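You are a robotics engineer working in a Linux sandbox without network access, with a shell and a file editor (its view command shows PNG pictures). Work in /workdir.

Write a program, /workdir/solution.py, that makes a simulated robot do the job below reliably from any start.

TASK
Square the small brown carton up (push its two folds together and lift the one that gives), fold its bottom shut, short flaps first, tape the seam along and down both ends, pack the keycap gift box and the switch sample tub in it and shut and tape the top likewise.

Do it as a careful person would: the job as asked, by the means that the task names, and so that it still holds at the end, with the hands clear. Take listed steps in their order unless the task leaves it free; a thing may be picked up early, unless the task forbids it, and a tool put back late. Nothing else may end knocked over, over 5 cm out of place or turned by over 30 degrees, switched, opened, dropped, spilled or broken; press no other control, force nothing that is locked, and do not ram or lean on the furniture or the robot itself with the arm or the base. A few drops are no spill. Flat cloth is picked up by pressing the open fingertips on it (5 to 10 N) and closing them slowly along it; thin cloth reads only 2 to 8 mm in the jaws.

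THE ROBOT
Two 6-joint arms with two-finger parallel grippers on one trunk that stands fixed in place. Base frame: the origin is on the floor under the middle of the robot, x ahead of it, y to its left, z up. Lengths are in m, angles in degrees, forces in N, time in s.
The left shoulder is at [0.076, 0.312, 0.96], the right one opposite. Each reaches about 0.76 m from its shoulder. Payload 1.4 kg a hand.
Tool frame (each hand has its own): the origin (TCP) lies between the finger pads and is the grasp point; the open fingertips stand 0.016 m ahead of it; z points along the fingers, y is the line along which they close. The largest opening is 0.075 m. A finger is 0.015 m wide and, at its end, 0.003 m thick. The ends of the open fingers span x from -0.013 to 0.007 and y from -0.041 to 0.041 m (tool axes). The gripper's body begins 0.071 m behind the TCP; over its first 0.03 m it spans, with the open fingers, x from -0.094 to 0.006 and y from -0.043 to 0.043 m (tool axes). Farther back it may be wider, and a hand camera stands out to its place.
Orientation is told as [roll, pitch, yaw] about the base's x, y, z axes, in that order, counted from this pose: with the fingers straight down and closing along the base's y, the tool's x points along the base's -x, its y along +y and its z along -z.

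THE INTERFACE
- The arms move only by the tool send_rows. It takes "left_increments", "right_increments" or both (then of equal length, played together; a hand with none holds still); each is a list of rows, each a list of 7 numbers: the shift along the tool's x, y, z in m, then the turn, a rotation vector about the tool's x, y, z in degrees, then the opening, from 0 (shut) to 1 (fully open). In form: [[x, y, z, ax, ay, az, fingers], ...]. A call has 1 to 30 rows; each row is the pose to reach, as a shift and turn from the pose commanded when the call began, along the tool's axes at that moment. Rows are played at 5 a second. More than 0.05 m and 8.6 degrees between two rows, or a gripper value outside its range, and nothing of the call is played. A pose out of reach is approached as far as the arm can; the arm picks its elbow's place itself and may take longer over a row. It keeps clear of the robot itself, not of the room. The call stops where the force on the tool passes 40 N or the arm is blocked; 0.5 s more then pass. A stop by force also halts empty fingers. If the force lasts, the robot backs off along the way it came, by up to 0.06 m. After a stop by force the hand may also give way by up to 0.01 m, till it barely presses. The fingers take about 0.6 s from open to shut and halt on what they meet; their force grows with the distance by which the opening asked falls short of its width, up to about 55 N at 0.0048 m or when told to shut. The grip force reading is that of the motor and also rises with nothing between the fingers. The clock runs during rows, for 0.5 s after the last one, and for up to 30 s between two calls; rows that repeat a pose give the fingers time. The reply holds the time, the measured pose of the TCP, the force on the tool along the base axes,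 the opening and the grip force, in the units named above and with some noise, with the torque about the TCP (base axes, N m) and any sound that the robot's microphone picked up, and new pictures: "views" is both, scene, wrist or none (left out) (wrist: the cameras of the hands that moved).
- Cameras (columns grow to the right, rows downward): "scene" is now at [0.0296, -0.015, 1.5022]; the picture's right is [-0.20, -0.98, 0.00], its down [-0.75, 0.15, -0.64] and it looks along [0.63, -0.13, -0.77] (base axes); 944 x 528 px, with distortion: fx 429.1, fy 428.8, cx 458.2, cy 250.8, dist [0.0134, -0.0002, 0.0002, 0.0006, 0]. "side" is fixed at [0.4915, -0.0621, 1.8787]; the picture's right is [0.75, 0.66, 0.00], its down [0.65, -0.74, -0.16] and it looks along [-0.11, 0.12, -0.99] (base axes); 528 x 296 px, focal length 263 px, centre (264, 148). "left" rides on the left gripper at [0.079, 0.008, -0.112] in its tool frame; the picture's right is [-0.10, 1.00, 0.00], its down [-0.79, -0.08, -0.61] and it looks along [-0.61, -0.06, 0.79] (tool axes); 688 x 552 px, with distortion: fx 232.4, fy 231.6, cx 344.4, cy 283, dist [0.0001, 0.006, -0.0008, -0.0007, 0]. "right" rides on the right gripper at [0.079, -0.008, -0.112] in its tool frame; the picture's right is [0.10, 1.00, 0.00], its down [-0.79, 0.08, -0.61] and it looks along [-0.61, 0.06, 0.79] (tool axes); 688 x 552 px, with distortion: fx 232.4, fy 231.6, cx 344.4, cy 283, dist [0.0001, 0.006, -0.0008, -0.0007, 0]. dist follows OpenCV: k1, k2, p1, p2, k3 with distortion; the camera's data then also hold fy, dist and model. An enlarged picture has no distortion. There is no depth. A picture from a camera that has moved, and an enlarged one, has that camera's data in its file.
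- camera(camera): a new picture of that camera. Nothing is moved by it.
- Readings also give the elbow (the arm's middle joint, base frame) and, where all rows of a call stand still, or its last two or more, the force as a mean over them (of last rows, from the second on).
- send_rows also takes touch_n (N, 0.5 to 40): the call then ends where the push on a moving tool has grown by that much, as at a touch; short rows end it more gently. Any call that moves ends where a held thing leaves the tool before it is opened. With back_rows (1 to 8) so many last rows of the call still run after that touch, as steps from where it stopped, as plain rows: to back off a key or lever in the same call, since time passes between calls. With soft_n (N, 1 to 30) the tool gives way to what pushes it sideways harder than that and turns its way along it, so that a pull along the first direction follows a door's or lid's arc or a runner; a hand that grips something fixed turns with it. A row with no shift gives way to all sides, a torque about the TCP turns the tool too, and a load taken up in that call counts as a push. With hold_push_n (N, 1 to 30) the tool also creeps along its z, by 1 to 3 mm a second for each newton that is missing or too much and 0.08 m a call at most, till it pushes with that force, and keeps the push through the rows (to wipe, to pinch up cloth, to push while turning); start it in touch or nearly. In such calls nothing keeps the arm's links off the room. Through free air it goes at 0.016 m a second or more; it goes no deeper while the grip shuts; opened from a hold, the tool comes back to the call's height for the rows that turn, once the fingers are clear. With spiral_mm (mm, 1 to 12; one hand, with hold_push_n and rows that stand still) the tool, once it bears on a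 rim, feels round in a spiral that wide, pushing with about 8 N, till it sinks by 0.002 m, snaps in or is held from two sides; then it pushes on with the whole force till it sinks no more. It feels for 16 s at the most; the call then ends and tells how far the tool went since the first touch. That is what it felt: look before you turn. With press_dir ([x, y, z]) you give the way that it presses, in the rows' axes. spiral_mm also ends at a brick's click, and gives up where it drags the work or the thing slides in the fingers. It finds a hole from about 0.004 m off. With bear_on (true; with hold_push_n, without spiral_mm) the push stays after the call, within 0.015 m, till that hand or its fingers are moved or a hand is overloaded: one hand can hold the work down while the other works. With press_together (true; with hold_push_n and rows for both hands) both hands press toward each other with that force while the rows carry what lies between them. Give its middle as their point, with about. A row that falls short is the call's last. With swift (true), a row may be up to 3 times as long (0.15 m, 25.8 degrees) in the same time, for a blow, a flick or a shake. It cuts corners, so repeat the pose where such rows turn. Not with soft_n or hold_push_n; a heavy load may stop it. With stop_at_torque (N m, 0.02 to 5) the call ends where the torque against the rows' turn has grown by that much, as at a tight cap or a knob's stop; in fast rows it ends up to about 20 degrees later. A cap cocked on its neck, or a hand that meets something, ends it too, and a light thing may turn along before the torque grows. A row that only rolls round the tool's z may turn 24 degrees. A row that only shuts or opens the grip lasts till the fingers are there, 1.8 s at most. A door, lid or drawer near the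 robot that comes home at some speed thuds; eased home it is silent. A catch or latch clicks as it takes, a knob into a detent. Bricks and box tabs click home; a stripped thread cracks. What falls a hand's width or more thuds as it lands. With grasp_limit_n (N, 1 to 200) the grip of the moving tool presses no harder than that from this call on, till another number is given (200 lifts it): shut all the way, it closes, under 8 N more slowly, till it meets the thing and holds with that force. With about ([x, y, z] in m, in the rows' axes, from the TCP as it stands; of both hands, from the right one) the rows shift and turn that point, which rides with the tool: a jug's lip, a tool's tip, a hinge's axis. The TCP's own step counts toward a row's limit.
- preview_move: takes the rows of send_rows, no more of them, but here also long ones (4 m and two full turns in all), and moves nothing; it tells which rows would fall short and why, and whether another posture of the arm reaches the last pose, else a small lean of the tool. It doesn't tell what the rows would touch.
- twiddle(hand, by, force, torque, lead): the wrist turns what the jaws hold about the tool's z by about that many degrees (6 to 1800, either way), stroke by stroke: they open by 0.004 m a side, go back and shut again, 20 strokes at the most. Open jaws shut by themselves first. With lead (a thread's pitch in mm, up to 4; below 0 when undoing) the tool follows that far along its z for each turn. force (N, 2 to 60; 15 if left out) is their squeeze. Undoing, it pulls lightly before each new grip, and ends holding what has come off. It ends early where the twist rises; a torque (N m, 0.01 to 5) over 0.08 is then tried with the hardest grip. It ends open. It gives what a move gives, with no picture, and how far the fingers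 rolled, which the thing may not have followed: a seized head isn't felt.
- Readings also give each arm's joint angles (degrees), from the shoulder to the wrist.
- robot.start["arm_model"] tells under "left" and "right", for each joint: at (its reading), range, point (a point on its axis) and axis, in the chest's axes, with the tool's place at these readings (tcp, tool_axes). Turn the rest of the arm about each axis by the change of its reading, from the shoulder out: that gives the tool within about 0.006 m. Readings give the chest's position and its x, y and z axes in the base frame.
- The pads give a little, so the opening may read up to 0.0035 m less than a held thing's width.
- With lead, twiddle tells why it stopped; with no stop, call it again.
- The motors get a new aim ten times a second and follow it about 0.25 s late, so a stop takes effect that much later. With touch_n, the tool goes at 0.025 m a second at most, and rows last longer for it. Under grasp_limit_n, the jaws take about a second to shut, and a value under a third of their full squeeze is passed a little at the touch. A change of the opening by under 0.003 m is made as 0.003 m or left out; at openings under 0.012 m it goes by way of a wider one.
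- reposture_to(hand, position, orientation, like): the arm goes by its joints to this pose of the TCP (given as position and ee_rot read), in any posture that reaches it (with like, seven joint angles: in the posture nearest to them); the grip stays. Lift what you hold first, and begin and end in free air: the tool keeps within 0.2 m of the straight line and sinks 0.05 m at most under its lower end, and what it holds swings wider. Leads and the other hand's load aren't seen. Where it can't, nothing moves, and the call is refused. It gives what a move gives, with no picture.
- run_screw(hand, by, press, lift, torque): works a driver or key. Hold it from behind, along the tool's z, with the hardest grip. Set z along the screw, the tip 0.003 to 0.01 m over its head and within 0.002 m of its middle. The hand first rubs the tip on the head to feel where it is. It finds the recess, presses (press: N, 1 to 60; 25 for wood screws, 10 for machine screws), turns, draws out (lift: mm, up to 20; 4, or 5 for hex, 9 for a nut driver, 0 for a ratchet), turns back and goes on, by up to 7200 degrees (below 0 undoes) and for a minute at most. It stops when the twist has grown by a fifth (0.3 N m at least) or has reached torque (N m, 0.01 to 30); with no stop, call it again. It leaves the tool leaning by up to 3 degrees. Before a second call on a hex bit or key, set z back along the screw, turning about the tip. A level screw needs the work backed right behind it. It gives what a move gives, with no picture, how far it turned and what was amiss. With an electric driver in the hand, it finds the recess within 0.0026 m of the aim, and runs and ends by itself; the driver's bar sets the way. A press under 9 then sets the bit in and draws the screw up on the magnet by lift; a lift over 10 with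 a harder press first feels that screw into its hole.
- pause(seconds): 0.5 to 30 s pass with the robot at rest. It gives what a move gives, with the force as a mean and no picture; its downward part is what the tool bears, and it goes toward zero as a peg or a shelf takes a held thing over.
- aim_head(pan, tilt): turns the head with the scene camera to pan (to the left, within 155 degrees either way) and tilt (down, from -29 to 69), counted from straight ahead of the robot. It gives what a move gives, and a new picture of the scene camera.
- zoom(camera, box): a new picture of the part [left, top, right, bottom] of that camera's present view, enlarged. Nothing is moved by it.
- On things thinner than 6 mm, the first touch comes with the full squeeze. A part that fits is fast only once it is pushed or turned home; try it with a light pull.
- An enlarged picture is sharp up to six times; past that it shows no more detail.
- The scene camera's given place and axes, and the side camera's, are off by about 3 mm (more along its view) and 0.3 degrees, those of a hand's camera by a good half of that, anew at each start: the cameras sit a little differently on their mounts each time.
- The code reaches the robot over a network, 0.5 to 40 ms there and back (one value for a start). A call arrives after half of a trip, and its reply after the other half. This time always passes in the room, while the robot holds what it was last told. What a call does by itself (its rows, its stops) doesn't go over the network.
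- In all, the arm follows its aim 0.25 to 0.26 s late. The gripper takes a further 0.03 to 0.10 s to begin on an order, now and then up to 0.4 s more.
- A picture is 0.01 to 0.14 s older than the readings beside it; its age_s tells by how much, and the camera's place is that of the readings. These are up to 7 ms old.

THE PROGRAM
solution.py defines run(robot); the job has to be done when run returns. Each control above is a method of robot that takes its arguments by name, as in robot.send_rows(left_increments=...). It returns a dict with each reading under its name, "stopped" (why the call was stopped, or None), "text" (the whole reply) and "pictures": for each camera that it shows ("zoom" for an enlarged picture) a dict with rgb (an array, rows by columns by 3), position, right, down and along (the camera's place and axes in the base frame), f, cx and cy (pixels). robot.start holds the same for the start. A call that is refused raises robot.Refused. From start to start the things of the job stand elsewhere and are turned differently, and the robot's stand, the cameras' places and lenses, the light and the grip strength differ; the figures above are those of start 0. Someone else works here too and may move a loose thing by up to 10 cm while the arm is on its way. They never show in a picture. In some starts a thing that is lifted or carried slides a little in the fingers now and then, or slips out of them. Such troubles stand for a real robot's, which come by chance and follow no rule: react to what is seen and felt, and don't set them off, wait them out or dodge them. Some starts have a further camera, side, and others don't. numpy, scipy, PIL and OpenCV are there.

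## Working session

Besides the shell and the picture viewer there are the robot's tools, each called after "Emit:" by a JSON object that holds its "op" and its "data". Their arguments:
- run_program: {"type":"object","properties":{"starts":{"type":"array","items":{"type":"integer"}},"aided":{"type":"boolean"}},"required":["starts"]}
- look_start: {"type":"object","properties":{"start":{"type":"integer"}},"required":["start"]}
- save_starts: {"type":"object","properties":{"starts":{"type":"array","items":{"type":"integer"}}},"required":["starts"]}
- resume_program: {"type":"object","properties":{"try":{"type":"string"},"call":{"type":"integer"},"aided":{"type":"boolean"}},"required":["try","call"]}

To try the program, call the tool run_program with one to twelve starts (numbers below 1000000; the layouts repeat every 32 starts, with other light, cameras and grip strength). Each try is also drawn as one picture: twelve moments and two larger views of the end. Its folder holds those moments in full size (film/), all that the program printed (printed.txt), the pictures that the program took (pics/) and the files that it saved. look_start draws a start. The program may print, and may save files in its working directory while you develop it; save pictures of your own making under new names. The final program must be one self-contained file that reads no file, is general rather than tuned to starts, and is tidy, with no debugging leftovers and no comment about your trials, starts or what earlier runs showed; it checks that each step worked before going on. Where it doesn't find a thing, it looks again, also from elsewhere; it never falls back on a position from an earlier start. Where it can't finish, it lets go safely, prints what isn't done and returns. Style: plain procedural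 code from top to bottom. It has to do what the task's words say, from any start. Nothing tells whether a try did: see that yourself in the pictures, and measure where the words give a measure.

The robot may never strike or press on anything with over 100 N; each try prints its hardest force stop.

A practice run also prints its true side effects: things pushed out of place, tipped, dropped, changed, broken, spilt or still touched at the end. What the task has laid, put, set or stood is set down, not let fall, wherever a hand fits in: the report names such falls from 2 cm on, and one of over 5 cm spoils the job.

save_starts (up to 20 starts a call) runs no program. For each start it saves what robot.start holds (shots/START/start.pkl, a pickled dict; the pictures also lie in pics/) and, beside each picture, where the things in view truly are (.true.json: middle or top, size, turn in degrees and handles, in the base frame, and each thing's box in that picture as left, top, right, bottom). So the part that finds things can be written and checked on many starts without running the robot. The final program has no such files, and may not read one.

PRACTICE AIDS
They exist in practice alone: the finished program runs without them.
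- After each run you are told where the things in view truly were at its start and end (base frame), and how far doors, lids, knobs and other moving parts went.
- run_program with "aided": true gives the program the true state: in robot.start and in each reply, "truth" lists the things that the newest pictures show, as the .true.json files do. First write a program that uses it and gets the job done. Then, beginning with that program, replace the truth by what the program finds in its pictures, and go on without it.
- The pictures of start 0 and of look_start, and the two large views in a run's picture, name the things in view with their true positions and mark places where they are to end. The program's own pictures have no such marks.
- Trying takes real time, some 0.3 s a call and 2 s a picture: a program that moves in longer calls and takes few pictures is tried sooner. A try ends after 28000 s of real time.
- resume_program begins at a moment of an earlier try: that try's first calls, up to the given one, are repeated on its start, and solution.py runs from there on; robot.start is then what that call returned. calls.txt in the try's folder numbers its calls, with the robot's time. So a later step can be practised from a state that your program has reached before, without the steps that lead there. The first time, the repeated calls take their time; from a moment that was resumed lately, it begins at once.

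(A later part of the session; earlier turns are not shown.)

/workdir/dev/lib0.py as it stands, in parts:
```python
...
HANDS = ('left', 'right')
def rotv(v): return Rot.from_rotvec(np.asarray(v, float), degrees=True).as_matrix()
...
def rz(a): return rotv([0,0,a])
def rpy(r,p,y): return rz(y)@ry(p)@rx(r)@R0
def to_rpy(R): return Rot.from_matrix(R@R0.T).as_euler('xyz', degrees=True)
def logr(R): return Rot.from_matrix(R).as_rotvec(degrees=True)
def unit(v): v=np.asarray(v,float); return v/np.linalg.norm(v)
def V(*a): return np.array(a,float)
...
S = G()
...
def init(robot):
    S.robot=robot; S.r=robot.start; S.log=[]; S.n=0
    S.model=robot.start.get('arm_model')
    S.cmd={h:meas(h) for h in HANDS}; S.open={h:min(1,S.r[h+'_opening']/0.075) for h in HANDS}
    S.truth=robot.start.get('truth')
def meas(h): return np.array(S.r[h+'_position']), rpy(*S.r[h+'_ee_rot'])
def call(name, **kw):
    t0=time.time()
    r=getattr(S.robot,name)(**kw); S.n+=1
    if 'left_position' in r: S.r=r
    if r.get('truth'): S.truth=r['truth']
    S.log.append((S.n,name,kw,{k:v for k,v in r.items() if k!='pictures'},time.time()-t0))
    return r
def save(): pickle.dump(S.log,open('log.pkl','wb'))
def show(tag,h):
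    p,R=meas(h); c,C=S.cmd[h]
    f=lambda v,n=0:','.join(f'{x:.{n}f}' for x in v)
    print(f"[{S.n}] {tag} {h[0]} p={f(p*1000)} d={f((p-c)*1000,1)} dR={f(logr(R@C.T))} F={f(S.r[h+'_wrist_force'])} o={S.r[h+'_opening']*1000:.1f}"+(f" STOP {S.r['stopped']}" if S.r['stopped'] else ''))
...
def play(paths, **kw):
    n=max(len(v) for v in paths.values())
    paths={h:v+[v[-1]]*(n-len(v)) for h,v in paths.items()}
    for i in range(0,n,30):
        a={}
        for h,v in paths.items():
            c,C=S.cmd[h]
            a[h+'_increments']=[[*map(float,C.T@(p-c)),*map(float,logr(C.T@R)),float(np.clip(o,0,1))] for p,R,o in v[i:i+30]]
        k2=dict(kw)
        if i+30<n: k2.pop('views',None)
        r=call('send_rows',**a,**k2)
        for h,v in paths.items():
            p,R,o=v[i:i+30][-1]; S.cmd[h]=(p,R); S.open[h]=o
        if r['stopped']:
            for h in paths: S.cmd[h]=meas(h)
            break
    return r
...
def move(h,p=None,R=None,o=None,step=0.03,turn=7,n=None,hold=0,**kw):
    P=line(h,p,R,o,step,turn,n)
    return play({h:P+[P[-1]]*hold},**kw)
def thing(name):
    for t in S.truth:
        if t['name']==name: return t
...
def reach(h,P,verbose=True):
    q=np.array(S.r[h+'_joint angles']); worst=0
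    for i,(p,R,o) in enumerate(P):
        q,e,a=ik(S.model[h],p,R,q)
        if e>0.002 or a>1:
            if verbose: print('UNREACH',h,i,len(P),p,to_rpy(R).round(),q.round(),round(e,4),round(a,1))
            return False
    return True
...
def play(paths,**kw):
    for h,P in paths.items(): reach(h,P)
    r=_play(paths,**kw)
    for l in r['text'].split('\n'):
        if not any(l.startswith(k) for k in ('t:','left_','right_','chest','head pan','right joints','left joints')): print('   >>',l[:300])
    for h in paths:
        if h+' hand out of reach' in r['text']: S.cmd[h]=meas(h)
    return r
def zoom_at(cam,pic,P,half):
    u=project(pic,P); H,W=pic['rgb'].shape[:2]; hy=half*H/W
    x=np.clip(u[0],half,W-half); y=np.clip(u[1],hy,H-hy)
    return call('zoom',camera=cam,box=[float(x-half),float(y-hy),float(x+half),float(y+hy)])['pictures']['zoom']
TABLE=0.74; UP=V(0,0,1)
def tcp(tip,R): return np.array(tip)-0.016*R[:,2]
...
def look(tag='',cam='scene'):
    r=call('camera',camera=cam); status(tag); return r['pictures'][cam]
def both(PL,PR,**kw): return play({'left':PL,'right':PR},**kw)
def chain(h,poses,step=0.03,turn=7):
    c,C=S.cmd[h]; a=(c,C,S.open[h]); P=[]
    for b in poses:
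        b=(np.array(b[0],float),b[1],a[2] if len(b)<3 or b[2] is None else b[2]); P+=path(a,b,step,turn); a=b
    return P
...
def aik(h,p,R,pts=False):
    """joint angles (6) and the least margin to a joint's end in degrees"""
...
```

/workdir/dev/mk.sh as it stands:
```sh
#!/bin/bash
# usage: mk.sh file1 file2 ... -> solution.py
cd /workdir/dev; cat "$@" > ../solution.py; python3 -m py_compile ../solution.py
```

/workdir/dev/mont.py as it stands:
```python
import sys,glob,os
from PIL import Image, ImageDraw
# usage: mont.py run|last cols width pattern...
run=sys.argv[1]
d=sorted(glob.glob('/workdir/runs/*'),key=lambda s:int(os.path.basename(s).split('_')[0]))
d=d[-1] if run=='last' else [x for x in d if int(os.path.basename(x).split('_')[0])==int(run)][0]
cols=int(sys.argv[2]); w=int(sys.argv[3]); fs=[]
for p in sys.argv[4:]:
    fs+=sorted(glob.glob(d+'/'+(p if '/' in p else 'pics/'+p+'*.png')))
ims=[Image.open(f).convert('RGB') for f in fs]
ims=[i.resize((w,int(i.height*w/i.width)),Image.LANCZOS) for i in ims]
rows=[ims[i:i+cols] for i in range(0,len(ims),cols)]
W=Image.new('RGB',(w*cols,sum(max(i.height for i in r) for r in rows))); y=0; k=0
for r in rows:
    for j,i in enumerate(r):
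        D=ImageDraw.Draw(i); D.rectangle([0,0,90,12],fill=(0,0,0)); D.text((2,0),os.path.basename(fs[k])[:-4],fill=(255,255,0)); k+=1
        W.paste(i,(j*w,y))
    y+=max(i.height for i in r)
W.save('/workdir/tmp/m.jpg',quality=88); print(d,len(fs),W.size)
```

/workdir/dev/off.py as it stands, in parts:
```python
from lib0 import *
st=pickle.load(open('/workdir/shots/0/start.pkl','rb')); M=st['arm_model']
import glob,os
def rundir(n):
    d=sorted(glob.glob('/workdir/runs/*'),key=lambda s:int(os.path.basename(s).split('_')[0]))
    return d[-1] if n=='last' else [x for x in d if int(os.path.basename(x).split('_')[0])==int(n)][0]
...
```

Emit:
{"op": "run_program", "data": {"starts": [8], "aided": true}}

```text
start 8: the program ran to its end; ended at 31 s after 22 calls; force stops 0; side effects: parcel carton right is still touched; parcel carton front bottom is still touched; picture: runs/011_start8/film.png
truly, at the start (base frame, m): small brown carton middle [0.505, -0.125, 0.742], turned -90.0 degrees; keycap gift box middle [0.595, 0.153, 0.758], turned 46.0 degrees; small brown carton inside top [0.46, -0.125, 0.818], turned -90.0 degrees; switch sample tub middle [0.469, 0.149, 0.761], turned -117.0 degrees; folded green t-shirt middle [0.486, 0.464, 0.77], turned -89.0 degrees; folded green t-shirt middle [0.483, 0.455, 0.75], turned -91.0 degrees; small brown carton right bottom flap middle [0.42, -0.31, 0.744], turned to -0.0 degrees (shut 90.0, open 0.0); small brown carton back bottom flap middle [0.416, -0.275, 0.751], turned to 0.0 degrees (shut 90.0, open 0.0); teal tape gun middle [0.544, -0.541, 0.769], turned 10.0 degrees; small brown carton back wall middle [0.505, -0.275, 0.751], turned to 178.0 degrees (shut 90.0, open 0.0)
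truly, at the end (base frame, m): small brown carton middle [0.52, -0.107, 0.742], turned -85.0 degrees; keycap gift box middle [0.595, 0.153, 0.758], turned 46.0 degrees; small brown carton inside top [0.476, -0.11, 0.819], turned -85.0 degrees; switch sample tub middle [0.469, 0.149, 0.761], turned -117.0 degrees; small brown carton front bottom flap middle [0.432, -0.114, 0.742], turned to -0.0 degrees (shut 90.0, open 0.0); small brown carton right wall middle [0.532, -0.258, 0.806], turned to 57.3 degrees (shut 90.0, open 0.0); small brown carton right bottom flap middle [0.448, -0.265, 0.806], turned to 0.3 degrees (shut 90.0, open 0.0); small brown carton back wall middle [0.527, -0.187, 0.872], turned to 122.7 degrees (shut 90.0, open 0.0); small brown carton back bottom flap middle [0.438, -0.194, 0.873], turned to -1.2 degrees (shut 90.0, open 0.0); small brown carton left bottom flap middle [0.43, -0.042, 0.808], turned to -0.0 degrees (shut 90.0, open 0.0); small brown carton right top flap middle [0.617, -0.251, 0.806], turned to 0.0 degrees (shut 90.0, open 0.0); small brown carton back top flap middle [0.615, -0.18, 0.872], turned to 0.0 degrees (shut 90.0, open 0.0); small brown carton left wall middle [0.515, -0.036, 0.808], turned to 57.3 degrees (shut 90.0, open 0.0); small brown carton front top flap middle [0.609, -0.1, 0.742], turned to 0.0 degrees (shut 90.0, open 0.0); small brown carton left top flap middle [0.599, -0.029, 0.808], turned to 0.0 degrees (shut 90.0, open 0.0); teal tape gun middle [0.544, -0.541, 0.769], turned 10.0 degrees
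truly, parts that move: small brown carton right bottom flap turns from 90 (shut) to 0 (open) degrees: -0 at the start, -0 to 0.3 on the way, 0.3 at the end; small brown carton back bottom flap turns from 90 (shut) to 0 (open) degrees: 0 at the start, -4.3 to 0 on the way, -1.2 at the end; small brown carton back wall turns from 90 (shut) to 0 (open) degrees: 178 at the start, 101.3 to 178 on the way, 122.7 at the end; small brown carton back top flap turns from 90 (shut) to 0 (open) degrees: 0 at the start, 0 to 0 on the way, 0 at the end; small brown carton front bottom flap turns from 90 (shut) to 0 (open) degrees: 0 at the start, -0.1 to 2 on the way, -0 at the end; small brown carton left bottom flap turns from 90 (shut) to 0 (open) degrees: 0 at the start, 0 to 0 on the way, -0 at the end; small brown carton front top flap turns from 90 (shut) to 0 (open) degrees: 0 at the start, 0 to 0 on the way, 0 at the end; small brown carton left wall turns from 90 (shut) to 0 (open) degrees: 2 at the start, 2 to 78.7 on the way, 57.3 at the end
[2] press r p=531,-252,766 d=-1.0,2.3,5.8 dR=1,-0,-0 F=-3,-1,7 o=0.0
[3] in 0.008 l p=364,-170,759 d=0.7,0.1,2.0 dR=-0,0,0 F=-0,-2,0 o=0.0
[3]  C=505,-125,742 y-90 t0 Kw=178.0 Lw=2.0
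[4] in 0.014 l p=368,-170,759 d=-1.6,-0.0,1.5 dR=0,-0,0 F=-4,4,2 o=0.0
[4]  C=506,-125,742 y-90 t0 Kw=178.0 Lw=2.0
[5] in 0.02 l p=373,-170,758 d=-2.4,0.1,1.3 dR=0,0,0 F=-5,4,3 o=0.0
[5]  C=511,-125,742 y-90 t0 Kw=178.0 Lw=2.0
[6] in 0.026 l p=378,-170,758 d=-2.8,0.2,1.1 dR=0,0,0 F=-6,4,4 o=0.0
[6]  C=517,-126,742 y-90 t0 Kw=178.0 Lw=2.0
[7] pin l p=384,-171,756 d=2.3,-1.0,8.8 dR=-0,-1,1 F=-7,4,7 o=0.0
[10] in r p=502,-397,756 d=0.9,-10.4,1.6 dR=-2,-1,-0 F=1,-10,8 o=0.0
[11] arc 5 r p=505,-390,762 d=3.2,-8.0,-5.2 dR=-3,-1,0 F=4,-4,-3 o=0.0
[11]  l p=385,-170,757 d=4.1,-0.2,9.1 dR=-0,-2,1 F=-3,4,6 o=0.0
[12] arc 5 C=520,-124,742 y-90 t0 Kbf=-1.3 Kw=175.7 Lw=4.3
[13] arc 15 r p=508,-384,784 d=6.0,-10.2,-5.9 dR=-3,-2,1 F=-4,1,-0 o=0.0
[13]  l p=386,-169,756 d=4.6,0.7,8.8 dR=0,-2,1 F=-2,3,5 o=0.0
[14] arc 15 C=520,-121,743 y-89 t1 Kbf=-1.3 Kw=167.6 Lw=12.4
[15] arc 45 r p=514,-352,835 d=12.3,-14.4,-7.6 dR=-4,-4,1 F=-1,-4,1 o=0.0
[15]  l p=386,-164,756 d=5.3,5.7,8.8 dR=1,-2,2 F=-2,4,7 o=0.0
[16] arc 45 C=520,-109,744 y-87 t2 Kbf=-1.3 Fbf=2.0 Kw=146.0 Lw=34.0
[17] arc 90 r p=503,-257,872 d=0.3,-5.3,-5.1 dR=-2,-1,0 F=3,-4,-1 o=0.0
[17]  l p=387,-164,757 d=5.6,5.5,8.9 dR=1,-2,2 F=-2,4,4 o=0.0
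[18] arc 90 C=520,-107,742 y-86 t0 Kbf=-1.2 Kw=101.3 Lw=78.7 Rw=78.7
[20] released C=520,-107,742 y-85 t0 Kbf=-1.2 Kw=122.6 Lw=57.4
[22] later C=520,-107,742 y-85 t0 Kbf=-1.2 Kw=122.7 Lw=57.3
```

```bash
cd /workdir; python3 dev/mont.py last 3 500 '*zoom' '01[4-9]_scene' '02[0-9]_scene'
```

```text
/workdir/runs/011_start8 7 (1500, 956)
```

View /workdir/tmp/m.jpg

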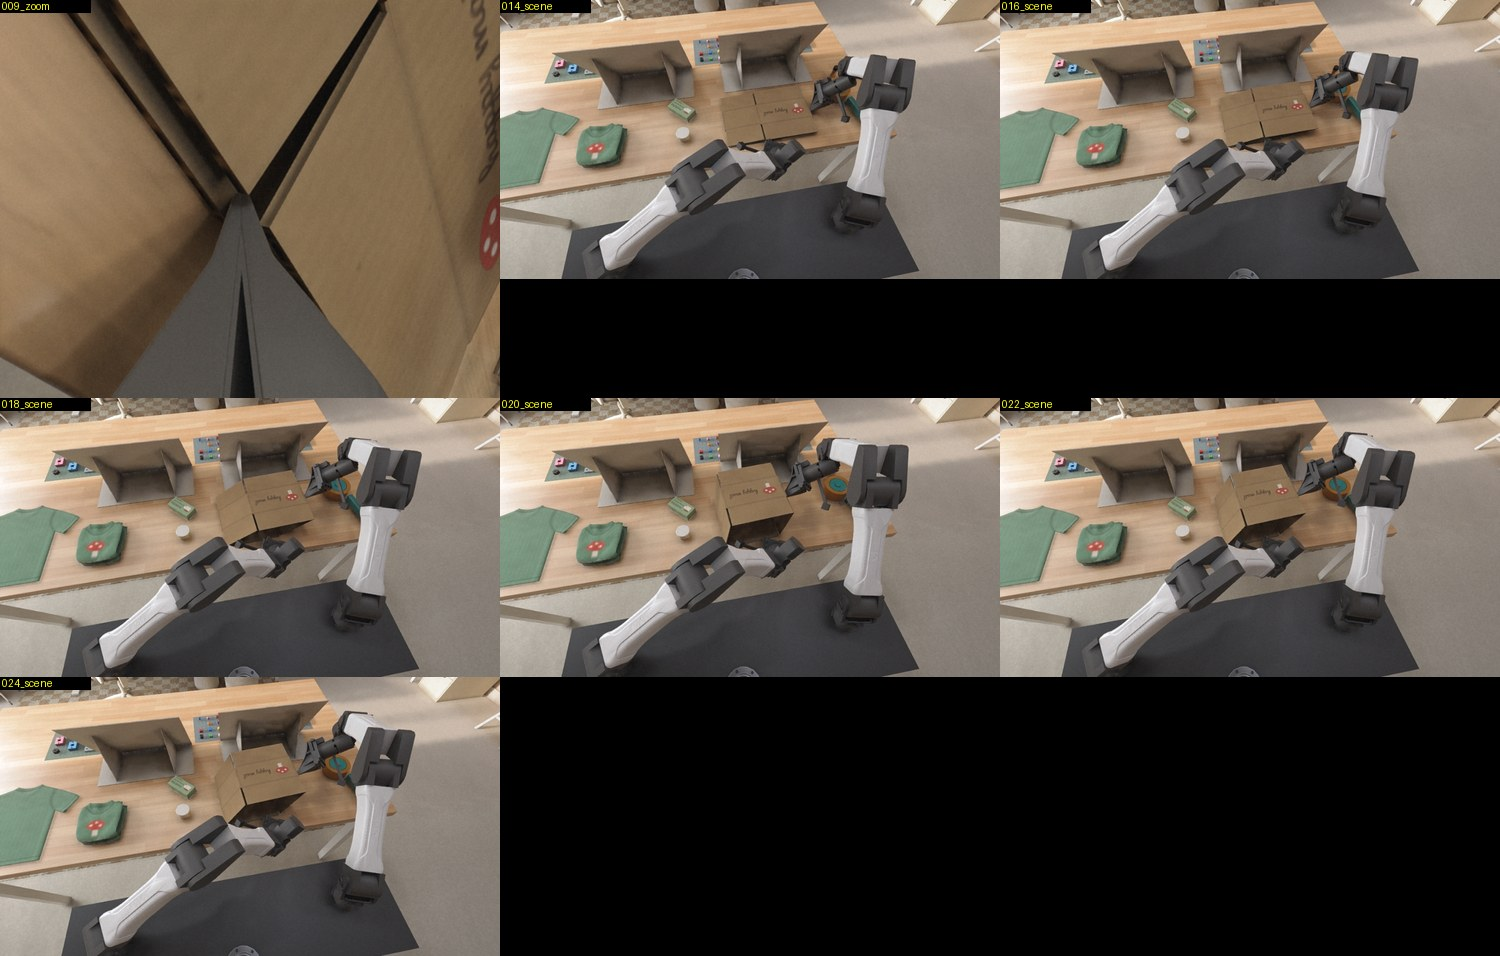

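```bash
cd /workdir/dev; cat > e4.py <<'E'
def run(robot):
    init(robot)
    try:
        t=thing('small brown carton'); c=np.array(t['centre']); c[2]=TABLE; Y=rz(t['yaw']+90); ex=Y@V(0,-1,0); ez=Y@V(1,0,0)
        hinge=c+0.11*ex+0.003*UP
        def arc(a,rad=0.125,off=0.005):
            R=Y@rpy(55,-15,0)
            ca,sa=np.cos(np.radians(a)),np.sin(np.radians(a))
            return (tcp(hinge+rad*(ca*ex+sa*UP)+off*(sa*ex-ca*UP),R),R,0)
        a0=85
        def go(a1,tag,cam='left'):
            nonlocal a0
            n=int(abs(a1-a0)/4)+1
            play({'right':chain('right',[arc(a) for a in np.linspace(a0,a1,n+1)[1:]])}); a0=a1; show(tag,'right'); look(tag,'scene')
        go(30,'rel'); call('pause',seconds=5); look('later')
        go(95,'95'); go(40,'rel')
        go(95,'95'); call('pause',seconds=15); go(40,'rel after hold')
        go(115,'115'); go(60,'rel'); go(130,'130'); go(70,'rel'); call('pause',seconds=10); look('later')
    finally:
        save()
E
./mk.sh lib0.py e4.py
```

```text
(no output)
```

Emit:
{"op": "resume_program", "data": {"try": "011_start8", "call": 18, "aided": true}}

```text
start 8: the program crashed; ended at 25 s after 0 calls; force stops 0; side effects: parcel carton right is still touched; parcel carton front bottom is still touched; picture: runs/012_start8/film.png
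truly, at the start (base frame, m): small brown carton middle [0.505, -0.125, 0.742], turned -90.0 degrees; keycap gift box middle [0.595, 0.153, 0.758], turned 46.0 degrees; small brown carton inside top [0.46, -0.125, 0.818], turned -90.0 degrees; switch sample tub middle [0.469, 0.149, 0.761], turned -117.0 degrees; folded green t-shirt middle [0.486, 0.464, 0.77], turned -89.0 degrees; folded green t-shirt middle [0.483, 0.455, 0.75], turned -91.0 degrees; small brown carton right bottom flap middle [0.42, -0.31, 0.744], turned to -0.0 degrees (shut 90.0, open 0.0); small brown carton back bottom flap middle [0.416, -0.275, 0.751], turned to 0.0 degrees (shut 90.0, open 0.0); teal tape gun middle [0.544, -0.541, 0.769], turned 10.0 degrees; small brown carton back wall middle [0.505, -0.275, 0.751], turned to 178.0 degrees (shut 90.0, open 0.0)
truly, at the end (base frame, m): small brown carton middle [0.52, -0.107, 0.742], turned -86.0 degrees; keycap gift box middle [0.595, 0.153, 0.758], turned 46.0 degrees; small brown carton inside top [0.475, -0.11, 0.819], turned -86.0 degrees; switch sample tub middle [0.469, 0.149, 0.761], turned -117.0 degrees; small brown carton front bottom flap middle [0.431, -0.113, 0.742], turned to 0.1 degrees (shut 90.0, open 0.0); small brown carton right wall middle [0.53, -0.233, 0.817], turned to 78.7 degrees (shut 90.0, open 0.0); small brown carton right bottom flap middle [0.445, -0.239, 0.817], turned to 0.3 degrees (shut 90.0, open 0.0); small brown carton back wall middle [0.522, -0.136, 0.893], turned to 101.3 degrees (shut 90.0, open 0.0); small brown carton right top flap middle [0.614, -0.226, 0.817], turned to 0.0 degrees (shut 90.0, open 0.0); small brown carton back bottom flap middle [0.434, -0.142, 0.893], turned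 to -1.2 degrees (shut 90.0, open 0.0); small brown carton left bottom flap middle [0.428, -0.016, 0.818], turned to -0.0 degrees (shut 90.0, open 0.0); small brown carton back top flap middle [0.611, -0.129, 0.893], turned to 0.0 degrees (shut 90.0, open 0.0); small brown carton left wall middle [0.513, -0.01, 0.818], turned to 78.7 degrees (shut 90.0, open 0.0); small brown carton front top flap middle [0.609, -0.1, 0.742], turned to 0.0 degrees (shut 90.0, open 0.0); small brown carton left top flap middle [0.597, -0.003, 0.818], turned to 0.0 degrees (shut 90.0, open 0.0); macro pad leaflet middle [0.771, -0.25, 0.873], turned 90.0 degrees
truly, parts that move: small brown carton right bottom flap turns from 90 (shut) to 0 (open) degrees: -0 at the start, -0 to 0.3 on the way, 0.3 at the end; small brown carton back bottom flap turns from 90 (shut) to 0 (open) degrees: 0 at the start, -4.3 to 0 on the way, -1.2 at the end; small brown carton back wall turns from 90 (shut) to 0 (open) degrees: 178 at the start, 101.3 to 178 on the way, 101.3 at the end; small brown carton back top flap turns from 90 (shut) to 0 (open) degrees: 0 at the start, 0 to 0 on the way, 0 at the end; small brown carton front bottom flap turns from 90 (shut) to 0 (open) degrees: 0 at the start, -0.1 to 2 on the way, 0.1 at the end; small brown carton left bottom flap turns from 90 (shut) to 0 (open) degrees: 0 at the start, 0 to 0 on the way, -0 at the end; small brown carton front top flap turns from 90 (shut) to 0 (open) degrees: 0 at the start, 0 to 0 on the way, 0 at the end; small brown carton left wall turns from 90 (shut) to 0 (open) degrees: 2 at the start, 2 to 78.7 on the way, 78.7 at the end
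UNREACH right 4 14 [ 0.5302 -0.2865  0.8634] [ 55. -15.   4.] [-14.  74.  28.  89.  34. -31.]
Traceback (most recent call last):
  File "solution.py", line 190, in run
    go(30,'rel'); call('pause',seconds=5); look('later')
    ~~^^^^^^^^^^
  File "solution.py", line 189, in go
    play({'right':chain('right',[arc(a) for a in np.linspace(a0,a1,n+1)[1:]])}); a0=a1; show(tag,'right'); look(tag,'scene')
    ~~~~^^^^^^^^^^^^^^^^^^^^^^^^^^^^^^^^^^^^^^^^^^^^^^^^^^^^^^^^^^^^^^^^^^^^^^^
  File "solution.py", line 122, in play
    for h,P in paths.items(): reach(h,P)
                              ~~~~~^^^^^
  File "solution.py", line 173, in reach
    if verbose: print('UNREACH',h,i,len(P),p,to_rpy(R).round(),q.round()); raise RuntimeError('unreachable')
                                                                           ^^^^^^^^^^^^^^^^^^^^^^^^^^^^^^^^^
RuntimeError: unreachable
```

```bash
cd /workdir/dev; cat > dry.py <<'E'
"""Kinematic dry run of solution.py: dry.py START  or  dry.py RUN CALL (state from that run's log)"""
import sys,runpy,json,copy,io,contextlib
from off import *
class Refused(Exception): pass
class Fake:
    Refused=Refused
    def __init__(s,st): s.start=st; s.r=dict(st); s.n=0; s.pose={h:(np.array(st[h+'_position']),rpy(*st[h+'_ee_rot'])) for h in HANDS}; s.t=0; s.trace=[]
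    def rep(s):
        s.n+=1; r=dict(s.r); r['text']='t: 0'; r['t']=round(s.t,1)
        for h in HANDS:
            r[h+'_position']=list(s.pose[h][0]); r[h+'_ee_rot']=list(to_rpy(s.pose[h][1])); q=aik(h,*s.pose[h])[0]; r[h+'_joint angles']=list(np.insert(q,2,0))
        r['pictures']=dict(s.start['pictures']); r['pictures']['zoom']=r['pictures']['scene']; return r
    def send_rows(s,**k):
        for h in HANDS:
            rows=k.get(h+'_increments')
            if rows is None: continue
            assert 1<=len(rows)<=30
            p,R=s.pose[h]; a=np.zeros(3); A=np.eye(3); f=3 if k.get('swift') else 1
            for w in rows:
                b=np.array(w[:3]); B=rotv(w[3:6])
                if np.linalg.norm(b-a)>0.05*f or np.linalg.norm(logr(B@A.T))>8.6*f: raise Refused('step too long')
                a,A=b,B; s.trace.append((h,p+R@a,R@A,w[6]))
            s.pose[h]=(p+R@a,R@A); s.r[h+'_opening']=w[6]*0.075; n=len(rows)
        s.t+=n*0.2+0.5
        return s.rep()
    def reposture_to(s,hand,position,orientation,**k): s.pose[hand]=(np.array(position),rpy(*orientation)); return s.rep()
    def __getattr__(s,n): return lambda **k: s.rep()
if len(sys.argv)==2:
    n=sys.argv[1]; st=pickle.load(open(f'/workdir/shots/{n}/start.pkl','rb')); T={}
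    for f in glob.glob(f'/workdir/shots/{n}/pics/*.true.json'):
        for t in json.load(open(f))['things']: T[t['name']]=t
    st['truth']=list(T.values())
else:
    st=pickle.load(open('/workdir/shots/0/start.pkl','rb'))
    for l in pickle.load(open(rundir(sys.argv[1])+'/log.pkl','rb')):
        if l[0]<=int(sys.argv[2]): st.update(l[3])
os.chdir('/workdir/tmp'); f=Fake(st); buf=io.StringIO()
try:
    with contextlib.redirect_stdout(buf): runpy.run_path('/workdir/solution.py')['run'](f)
    print('dry ok',f.n,'calls',round(f.t),'s; margins',{h:round(min([aik(*t[:3])[1] for t in f.trace if t[0]==h] or [99])) for h in HANDS})
except Exception as e:
    import traceback; print('\n'.join(buf.getvalue().split('\n')[-4:])); print(''.join(l for l in traceback.format_exc().splitlines(True) if 'solution' in l),repr(e)); sys.exit(1)
E
sed -i 's/R=Y@rpy(55,-15,0)/R=Y@rpy(50,-28,0)/' e4.py; ./mk.sh lib0.py e4.py; python3 dry.py 11 18
```

```text
dry ok 23 calls 33 s; margins {'left': 99, 'right': 25}
```

Emit:
{"op": "resume_program", "data": {"try": "011_start8", "call": 18, "aided": true}}

```text
start 8: the program ran to its end; ended at 90 s after 23 calls; force stops 0; side effects: parcel carton right is still touched; parcel carton front bottom is still touched; picture: runs/013_start8/film.png
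truly, at the start (base frame, m): small brown carton middle [0.505, -0.125, 0.742], turned -90.0 degrees; keycap gift box middle [0.595, 0.153, 0.758], turned 46.0 degrees; small brown carton inside top [0.46, -0.125, 0.818], turned -90.0 degrees; switch sample tub middle [0.469, 0.149, 0.761], turned -117.0 degrees; folded green t-shirt middle [0.486, 0.464, 0.77], turned -89.0 degrees; folded green t-shirt middle [0.483, 0.455, 0.75], turned -91.0 degrees; small brown carton right bottom flap middle [0.42, -0.31, 0.744], turned to -0.0 degrees (shut 90.0, open 0.0); small brown carton back bottom flap middle [0.416, -0.275, 0.751], turned to 0.0 degrees (shut 90.0, open 0.0); teal tape gun middle [0.544, -0.541, 0.769], turned 10.0 degrees; small brown carton back wall middle [0.505, -0.275, 0.751], turned to 178.0 degrees (shut 90.0, open 0.0)
truly, at the end (base frame, m): small brown carton middle [0.516, -0.098, 0.742], turned -81.0 degrees; keycap gift box middle [0.595, 0.153, 0.758], turned 46.0 degrees; small brown carton inside top [0.472, -0.105, 0.819], turned -81.0 degrees; switch sample tub middle [0.469, 0.149, 0.761], turned -117.0 degrees; small brown carton front bottom flap middle [0.428, -0.112, 0.742], turned to -0.0 degrees (shut 90.0, open 0.0); small brown carton right wall middle [0.538, -0.234, 0.813], turned to 69.7 degrees (shut 90.0, open 0.0); small brown carton right bottom flap middle [0.454, -0.247, 0.813], turned to 0.2 degrees (shut 90.0, open 0.0); small brown carton back wall middle [0.524, -0.149, 0.886], turned to 110.3 degrees (shut 90.0, open 0.0); small brown carton right top flap middle [0.622, -0.22, 0.813], turned to 0.0 degrees (shut 90.0, open 0.0); small brown carton back bottom flap middle [0.436, -0.164, 0.887], turned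 to -1.2 degrees (shut 90.0, open 0.0); small brown carton left bottom flap middle [0.418, -0.027, 0.815], turned to -0.0 degrees (shut 90.0, open 0.0); small brown carton back top flap middle [0.612, -0.135, 0.886], turned to 0.0 degrees (shut 90.0, open 0.0); small brown carton left wall middle [0.502, -0.013, 0.815], turned to 69.7 degrees (shut 90.0, open 0.0); small brown carton front top flap middle [0.603, -0.083, 0.742], turned to 0.3 degrees (shut 90.0, open 0.0); small brown carton left top flap middle [0.585, 0.001, 0.815], turned to 0.0 degrees (shut 90.0, open 0.0); macro pad leaflet middle [0.771, -0.25, 0.873], turned 90.0 degrees
truly, parts that move: small brown carton right bottom flap turns from 90 (shut) to 0 (open) degrees: -0 at the start, -0 to 0.3 on the way, 0.2 at the end; small brown carton back bottom flap turns from 90 (shut) to 0 (open) degrees: 0 at the start, -1.2 to 0 on the way, -1.2 at the end; small brown carton back wall turns from 90 (shut) to 0 (open) degrees: 178 at the start, 53.4 to 178 on the way, 110.3 at the end; small brown carton front bottom flap turns from 90 (shut) to 0 (open) degrees: 0.1 at the start, -0.1 to 0.1 on the way, -0 at the end; small brown carton right wall turns from 90 (shut) to 0 (open) degrees: 78.7 at the start, 35.1 to 126.6 on the way, 69.7 at the end; small brown carton right top flap turns from 90 (shut) to 0 (open) degrees: 0 at the start, 0 to 0 on the way, 0 at the end; small brown carton left bottom flap turns from 90 (shut) to 0 (open) degrees: -0 at the start, -0 to -0 on the way, -0 at the end; small brown carton back top flap turns from 90 (shut) to 0 (open) degrees: 0 at the start, 0 to 0 on the way, 0 at the end
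[1] rel r p=531,-334,812 d=-0.7,5.4,1.3 dR=1,1,0 F=-0,-0,0 o=0.0
[2] rel C=518,-102,742 y-83 t0 Kbf=-1.2 Kw=144.9 Lw=35.1 Rw=35.1
[4] later C=518,-102,742 y-83 t0 Kbf=-1.2 Kw=144.9 Lw=35.1 Rw=35.1
[5] 95 r p=525,-221,879 d=1.8,2.0,2.3 dR=1,0,-0 F=4,-4,-0 o=0.0
[6] 95 C=516,-98,742 y-81 t0 Kbf=-1.2 Kw=88.6 Lw=91.4 Rw=91.4
[7] rel r p=529,-322,830 d=-1.6,5.9,1.6 dR=1,1,-0 F=-4,3,1 o=0.0
[8] rel C=516,-98,742 y-81 t0 Kbf=-1.2 Kw=137.5 Lw=42.5 Rw=42.5
[9] 95 r p=524,-221,880 d=0.8,2.6,2.6 dR=1,1,-0 F=3,-3,-0 o=0.0
[10] 95 C=516,-98,742 y-81 t0 Kbf=-1.2 Kw=88.3 Lw=91.7 Rw=91.7
[12] rel after hold r p=529,-322,831 d=-1.5,6.1,2.6 dR=1,1,-0 F=0,0,2 o=0.0
[13] rel after hold C=516,-98,742 y-81 t0 Kbf=-1.2 Kw=136.9 Lw=43.1 Rw=43.1
[14] 115 r p=522,-178,873 d=1.5,3.6,5.8 dR=1,1,-0 F=3,-2,-0 o=0.0
[15] 115 C=516,-98,742 y-81 t0 Kbf=-1.2 Kw=68.1 Lw=111.9 Rw=111.9
[16] rel r p=527,-290,862 d=-1.0,5.9,3.7 dR=1,1,-0 F=5,-1,-0 o=0.0
[17] rel C=516,-98,742 y-81 t0 Kbf=-1.2 Kw=119.9 Lw=60.1 Rw=60.1
[18] 130 r p=519,-148,858 d=0.9,4.5,7.1 dR=1,1,-0 F=1,-2,2 o=0.0
[19] 130 C=516,-98,742 y-81 t0 Kbf=-1.2 Kw=53.4 Lw=126.6 Rw=126.6
[20] rel r p=527,-270,872 d=-0.1,6.1,3.7 dR=1,1,-0 F=-4,2,1 o=0.0
[21] rel C=516,-98,742 y-81 t0 Kbf=-1.2 Kw=110.2 Lw=69.8 Rw=69.8
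[23] later C=516,-98,742 y-81 t0 Kbf=-1.2 Kw=110.3 Lw=69.7 Rw=69.7
```

```bash
cd /workdir/dev; head -3 ../runs/013_start8/calls.txt; tail -3 ../runs/013_start8/calls.txt; cat > e4.py <<'E'
def run(robot):
    init(robot)
    try:
        t=thing('small brown carton'); c=np.array(t['centre']); c[2]=TABLE; Y=rz(t['yaw']+94); ex=Y@V(0,-1,0); ez=Y@V(1,0,0)
        hinge=V(0.533,-0.207,0.743)
        def arc(a,rad=0.125,off=0.005):
            R=Y@rpy(45,-28,0)
            ca,sa=np.cos(np.radians(a)),np.sin(np.radians(a))
            return (tcp(hinge+rad*(ca*ex+sa*UP)+off*(sa*ex-ca*UP),R),R,0)
        a0=85
        def go(a1,tag):
            nonlocal a0
            n=int(abs(a1-a0)/4)+1
            play({'right':chain('right',[arc(a) for a in np.linspace(a0,a1,n+1)[1:]])}); a0=a1; look(tag,'scene')
        go(6,'rel'); go(95,'95'); go(6,'rel')
        go(130,'130'); go(10,'rel'); go(155,'155'); go(20,'rel'); call('pause',seconds=20); look('later')
        # flap: fold the right bottom flap in with the right fingertip
        w=thing('small brown carton left wall')['now']; a=np.radians(w); d=np.cos(a)*ex+np.sin(a)*UP; nin=np.cos(a)*UP-np.sin(a)*ex
    finally:
        save()
E
./mk.sh lib0.py e4.py; python3 dry.py 11 18
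```

```text
1 5.6 s send_rows
2 6.9 s aim_head
3 7.8 s send_rows
39 79.2 s camera
40 89.7 s pause
41 89.7 s camera
dry ok 20 calls 46 s; margins {'left': 99, 'right': 25}
```

Emit:
{"op": "resume_program", "data": {"try": "011_start8", "call": 18, "aided": true}}

```text
start 8: the program ran to its end; ended at 92 s after 20 calls; force stops 0; side effects: parcel carton front bottom is still touched; picture: runs/014_start8/film.png
truly, at the start (base frame, m): small brown carton middle [0.505, -0.125, 0.742], turned -90.0 degrees; keycap gift box middle [0.595, 0.153, 0.758], turned 46.0 degrees; small brown carton inside top [0.46, -0.125, 0.818], turned -90.0 degrees; switch sample tub middle [0.469, 0.149, 0.761], turned -117.0 degrees; folded green t-shirt middle [0.486, 0.464, 0.77], turned -89.0 degrees; folded green t-shirt middle [0.483, 0.455, 0.75], turned -91.0 degrees; small brown carton right bottom flap middle [0.42, -0.31, 0.744], turned to -0.0 degrees (shut 90.0, open 0.0); small brown carton back bottom flap middle [0.416, -0.275, 0.751], turned to 0.0 degrees (shut 90.0, open 0.0); teal tape gun middle [0.544, -0.541, 0.769], turned 10.0 degrees; small brown carton back wall middle [0.505, -0.275, 0.751], turned to 178.0 degrees (shut 90.0, open 0.0)
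truly, at the end (base frame, m): small brown carton middle [0.501, -0.075, 0.742], turned -70.0 degrees; keycap gift box middle [0.593, 0.163, 0.758], turned 39.0 degrees; switch sample tub middle [0.469, 0.149, 0.761], turned -117.0 degrees; small brown carton front bottom flap middle [0.418, -0.106, 0.742], turned to -0.0 degrees (shut 90.0, open 0.0); small brown carton right bottom flap middle [0.463, -0.218, 0.818], turned to 0.2 degrees (shut 90.0, open 0.0); small brown carton right wall middle [0.542, -0.189, 0.818], turned to 83.2 degrees (shut 90.0, open 0.0); small brown carton back bottom flap middle [0.424, -0.122, 0.895], turned to -1.2 degrees (shut 90.0, open 0.0); small brown carton left bottom flap middle [0.386, -0.008, 0.818], turned to -0.0 degrees (shut 90.0, open 0.0); small brown carton right top flap middle [0.622, -0.159, 0.818], turned to 0.0 degrees (shut 90.0, open 0.0); small brown carton back wall middle [0.507, -0.092, 0.894], turned to 96.8 degrees (shut 90.0, open 0.0); small brown carton left wall middle [0.466, 0.021, 0.818], turned to 83.2 degrees (shut 90.0, open 0.0); teal tape gun middle [0.544, -0.541, 0.769], turned 10.0 degrees; small brown carton front top flap middle [0.585, -0.045, 0.742], turned to 0.4 degrees (shut 90.0, open 0.0); macro pad leaflet middle [0.771, -0.25, 0.873], turned 90.0 degrees; small brown carton back top flap middle [0.591, -0.061, 0.894], turned to 0.0 degrees (shut 90.0, open 0.0); small brown carton left top flap middle [0.546, 0.05, 0.818], turned to 1.3 degrees (shut 90.0, open 0.0)
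truly, parts that move: small brown carton right bottom flap turns from 90 (shut) to 0 (open) degrees: -0 at the start, -0 to 0.3 on the way, 0.2 at the end; small brown carton back bottom flap turns from 90 (shut) to 0 (open) degrees: 0 at the start, -1.2 to 0 on the way, -1.2 at the end; small brown carton back wall turns from 90 (shut) to 0 (open) degrees: 178 at the start, 45 to 178 on the way, 96.8 at the end; small brown carton front bottom flap turns from 90 (shut) to 0 (open) degrees: 0.1 at the start, -0.1 to 0.1 on the way, -0 at the end; small brown carton right wall turns from 90 (shut) to 0 (open) degrees: 78.7 at the start, 27.1 to 135 on the way, 83.2 at the end; small brown carton right top flap turns from 90 (shut) to 0 (open) degrees: 0 at the start, 0 to 0 on the way, 0 at the end; small brown carton left bottom flap turns from 90 (shut) to 0 (open) degrees: -0 at the start, -0 to -0 on the way, -0 at the end; small brown carton back top flap turns from 90 (shut) to 0 (open) degrees: 0 at the start, 0 to 0 on the way, 0 at the end
[2] rel C=515,-96,742 y-80 t0 Kbf=-1.2 Kw=152.9 Lw=27.1 Rw=27.1
[4] 95 C=512,-93,742 y-78 t0 Kbf=-1.2 Kw=87.9 Lw=92.1 Rw=92.1
[6] rel C=512,-93,742 y-78 t0 Kbf=-1.2 Kw=146.8 Lw=33.2 Rw=33.2
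[9] 130 C=512,-93,742 y-78 t0 Kbf=-1.2 Kw=52.7 Lw=127.3 Rw=127.3
[12] rel C=512,-93,742 y-78 t0 Kbf=-1.2 Kw=114.7 Lw=65.3 Rw=65.3
[15] 155 C=510,-64,742 y-71 t0 Kbf=-1.2 Ltf=1.5 Kw=45.0 Lw=135.0 Rw=135.0
[18] rel C=502,-75,742 y-70 t0 Kbf=-1.2 Ltf=1.3 Kw=96.8 Lw=83.2 Rw=83.2
[20] later C=501,-75,742 y-70 t0 Kbf=-1.2 Ltf=1.3 Kw=96.8 Lw=83.2 Rw=83.2
```

```bash
cd /workdir
cd dev; cat >> lib0.py <<'E'
ROLLER=V(0.142,-0.050,0); GRIP=V(-0.075,-0.0175,-0.008); GA=25
def gunframe(d,psi):
    d=unit(d); s,c=np.sin(np.radians(psi)),np.cos(np.radians(psi))
    u=-s*d-c*UP; v=-c*d+s*UP
    return np.column_stack([u,v,np.cross(u,v)])
def gunpose(roller,Gm): return (np.array(roller)+Gm@(GRIP-ROLLER), Gm@rpy(0,-GA,0), 0)
def gunstat(tag=''):
    g=thing('teal tape gun'); print(tag,'gun',g and (g['centre'],g['yaw'],g['tilt'],g.get('handles')), [t for t in S.truth if 'tape' in t['name'] and t['name']!='teal tape gun'])
E
cat > e5.py <<'E'
def run(robot):
    init(robot)
    try:
        g=thing('teal tape gun'); Gm=rz(g['yaw']); c=np.array(g['centre']); p=c+Gm@GRIP; R=Gm@rpy(0,-GA,0)
        t=thing('small brown carton'); cc=np.array(t['centre']); cc[2]=TABLE; Y=rz(t['yaw']+90); ex=Y@V(0,-1,0); ez=Y@V(1,0,0)
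        RL=Y@rpy(-35,-15,0); l=cc-0.085*ex
        both(chain('left',[(tcp(l+0.15*UP,RL),RL,0),(tcp(l+0.02*UP,RL),RL,0),(tcp(l+0.003*UP,RL),RL,0)]),chain('right',[(p+0.12*UP,R,0.6),(p+0.03*UP,R,0.6),(p,R,0.6)]))
        pic=call('aim_head',pan=-25,tilt=52)['pictures']['scene']
        move('right',o=0,hold=3,views='wrist'); show('grip','right')
        move('right',p+0.15*UP,step=0.015,hold=3,views='wrist'); show('lift','right'); gunstat()
        r0=cc+0.20*ex+V(0,0,0.0122+0.012); Gu=gunframe(-ex,10)
        play({'right':chain('right',[gunpose(r0+0.05*UP,Gu)],0.02,4)},views='both'); show('up','right'); gunstat()
        for dz in (0.01,0.004,0,-0.004):
            move('right',*gunpose(r0+dz*UP,Gu),step=0.005,hold=2); show(f'dz {dz}','right')
        zoom_at('scene',pic,r0+0.02*UP,80)
        for s in (0.02,0.05,0.10):
            r=move('right',*gunpose(r0-0.004*UP-s*ex,Gu),step=0.005,views='wrist'); show(f's {s}','right'); gunstat()
        zoom_at('scene',pic,r0-0.05*ex+0.02*UP,80); zoom_at('right',r['pictures']['right'],r0-0.08*ex,110)
        r=move('right',*gunpose(r0+0.03*UP-0.13*ex,Gu),step=0.005,views='wrist'); show('air','right')
        zoom_at('scene',pic,r0-0.05*ex+0.02*UP,80); zoom_at('right',r['pictures']['right'],r0-0.10*ex,110)
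    finally:
        save()
E
./mk.sh lib0.py e5.py; python3 dry.py 3
```

```text
[4] lift r p=397,-473,911 d=-0.0,0.0,0.0 dR=0,-0,-0 F=1,-0,0 o=0.0
 gun ([0.473, -0.458, 0.769], -2.0, 0, [[0.379, -0.472, 0.769]]) []
UNREACH right 31 44 [ 0.3979 -0.2943  1.0001] [  53.   36. -106.] [-15. -28. 155.  -6.  70. 120.]

    with contextlib.redirect_stdout(buf): runpy.run_path('/workdir/solution.py')['run'](f)
  File "/workdir/solution.py", line 195, in run
  File "/workdir/solution.py", line 122, in play
  File "/workdir/solution.py", line 173, in reach
 RuntimeError('unreachable')
```

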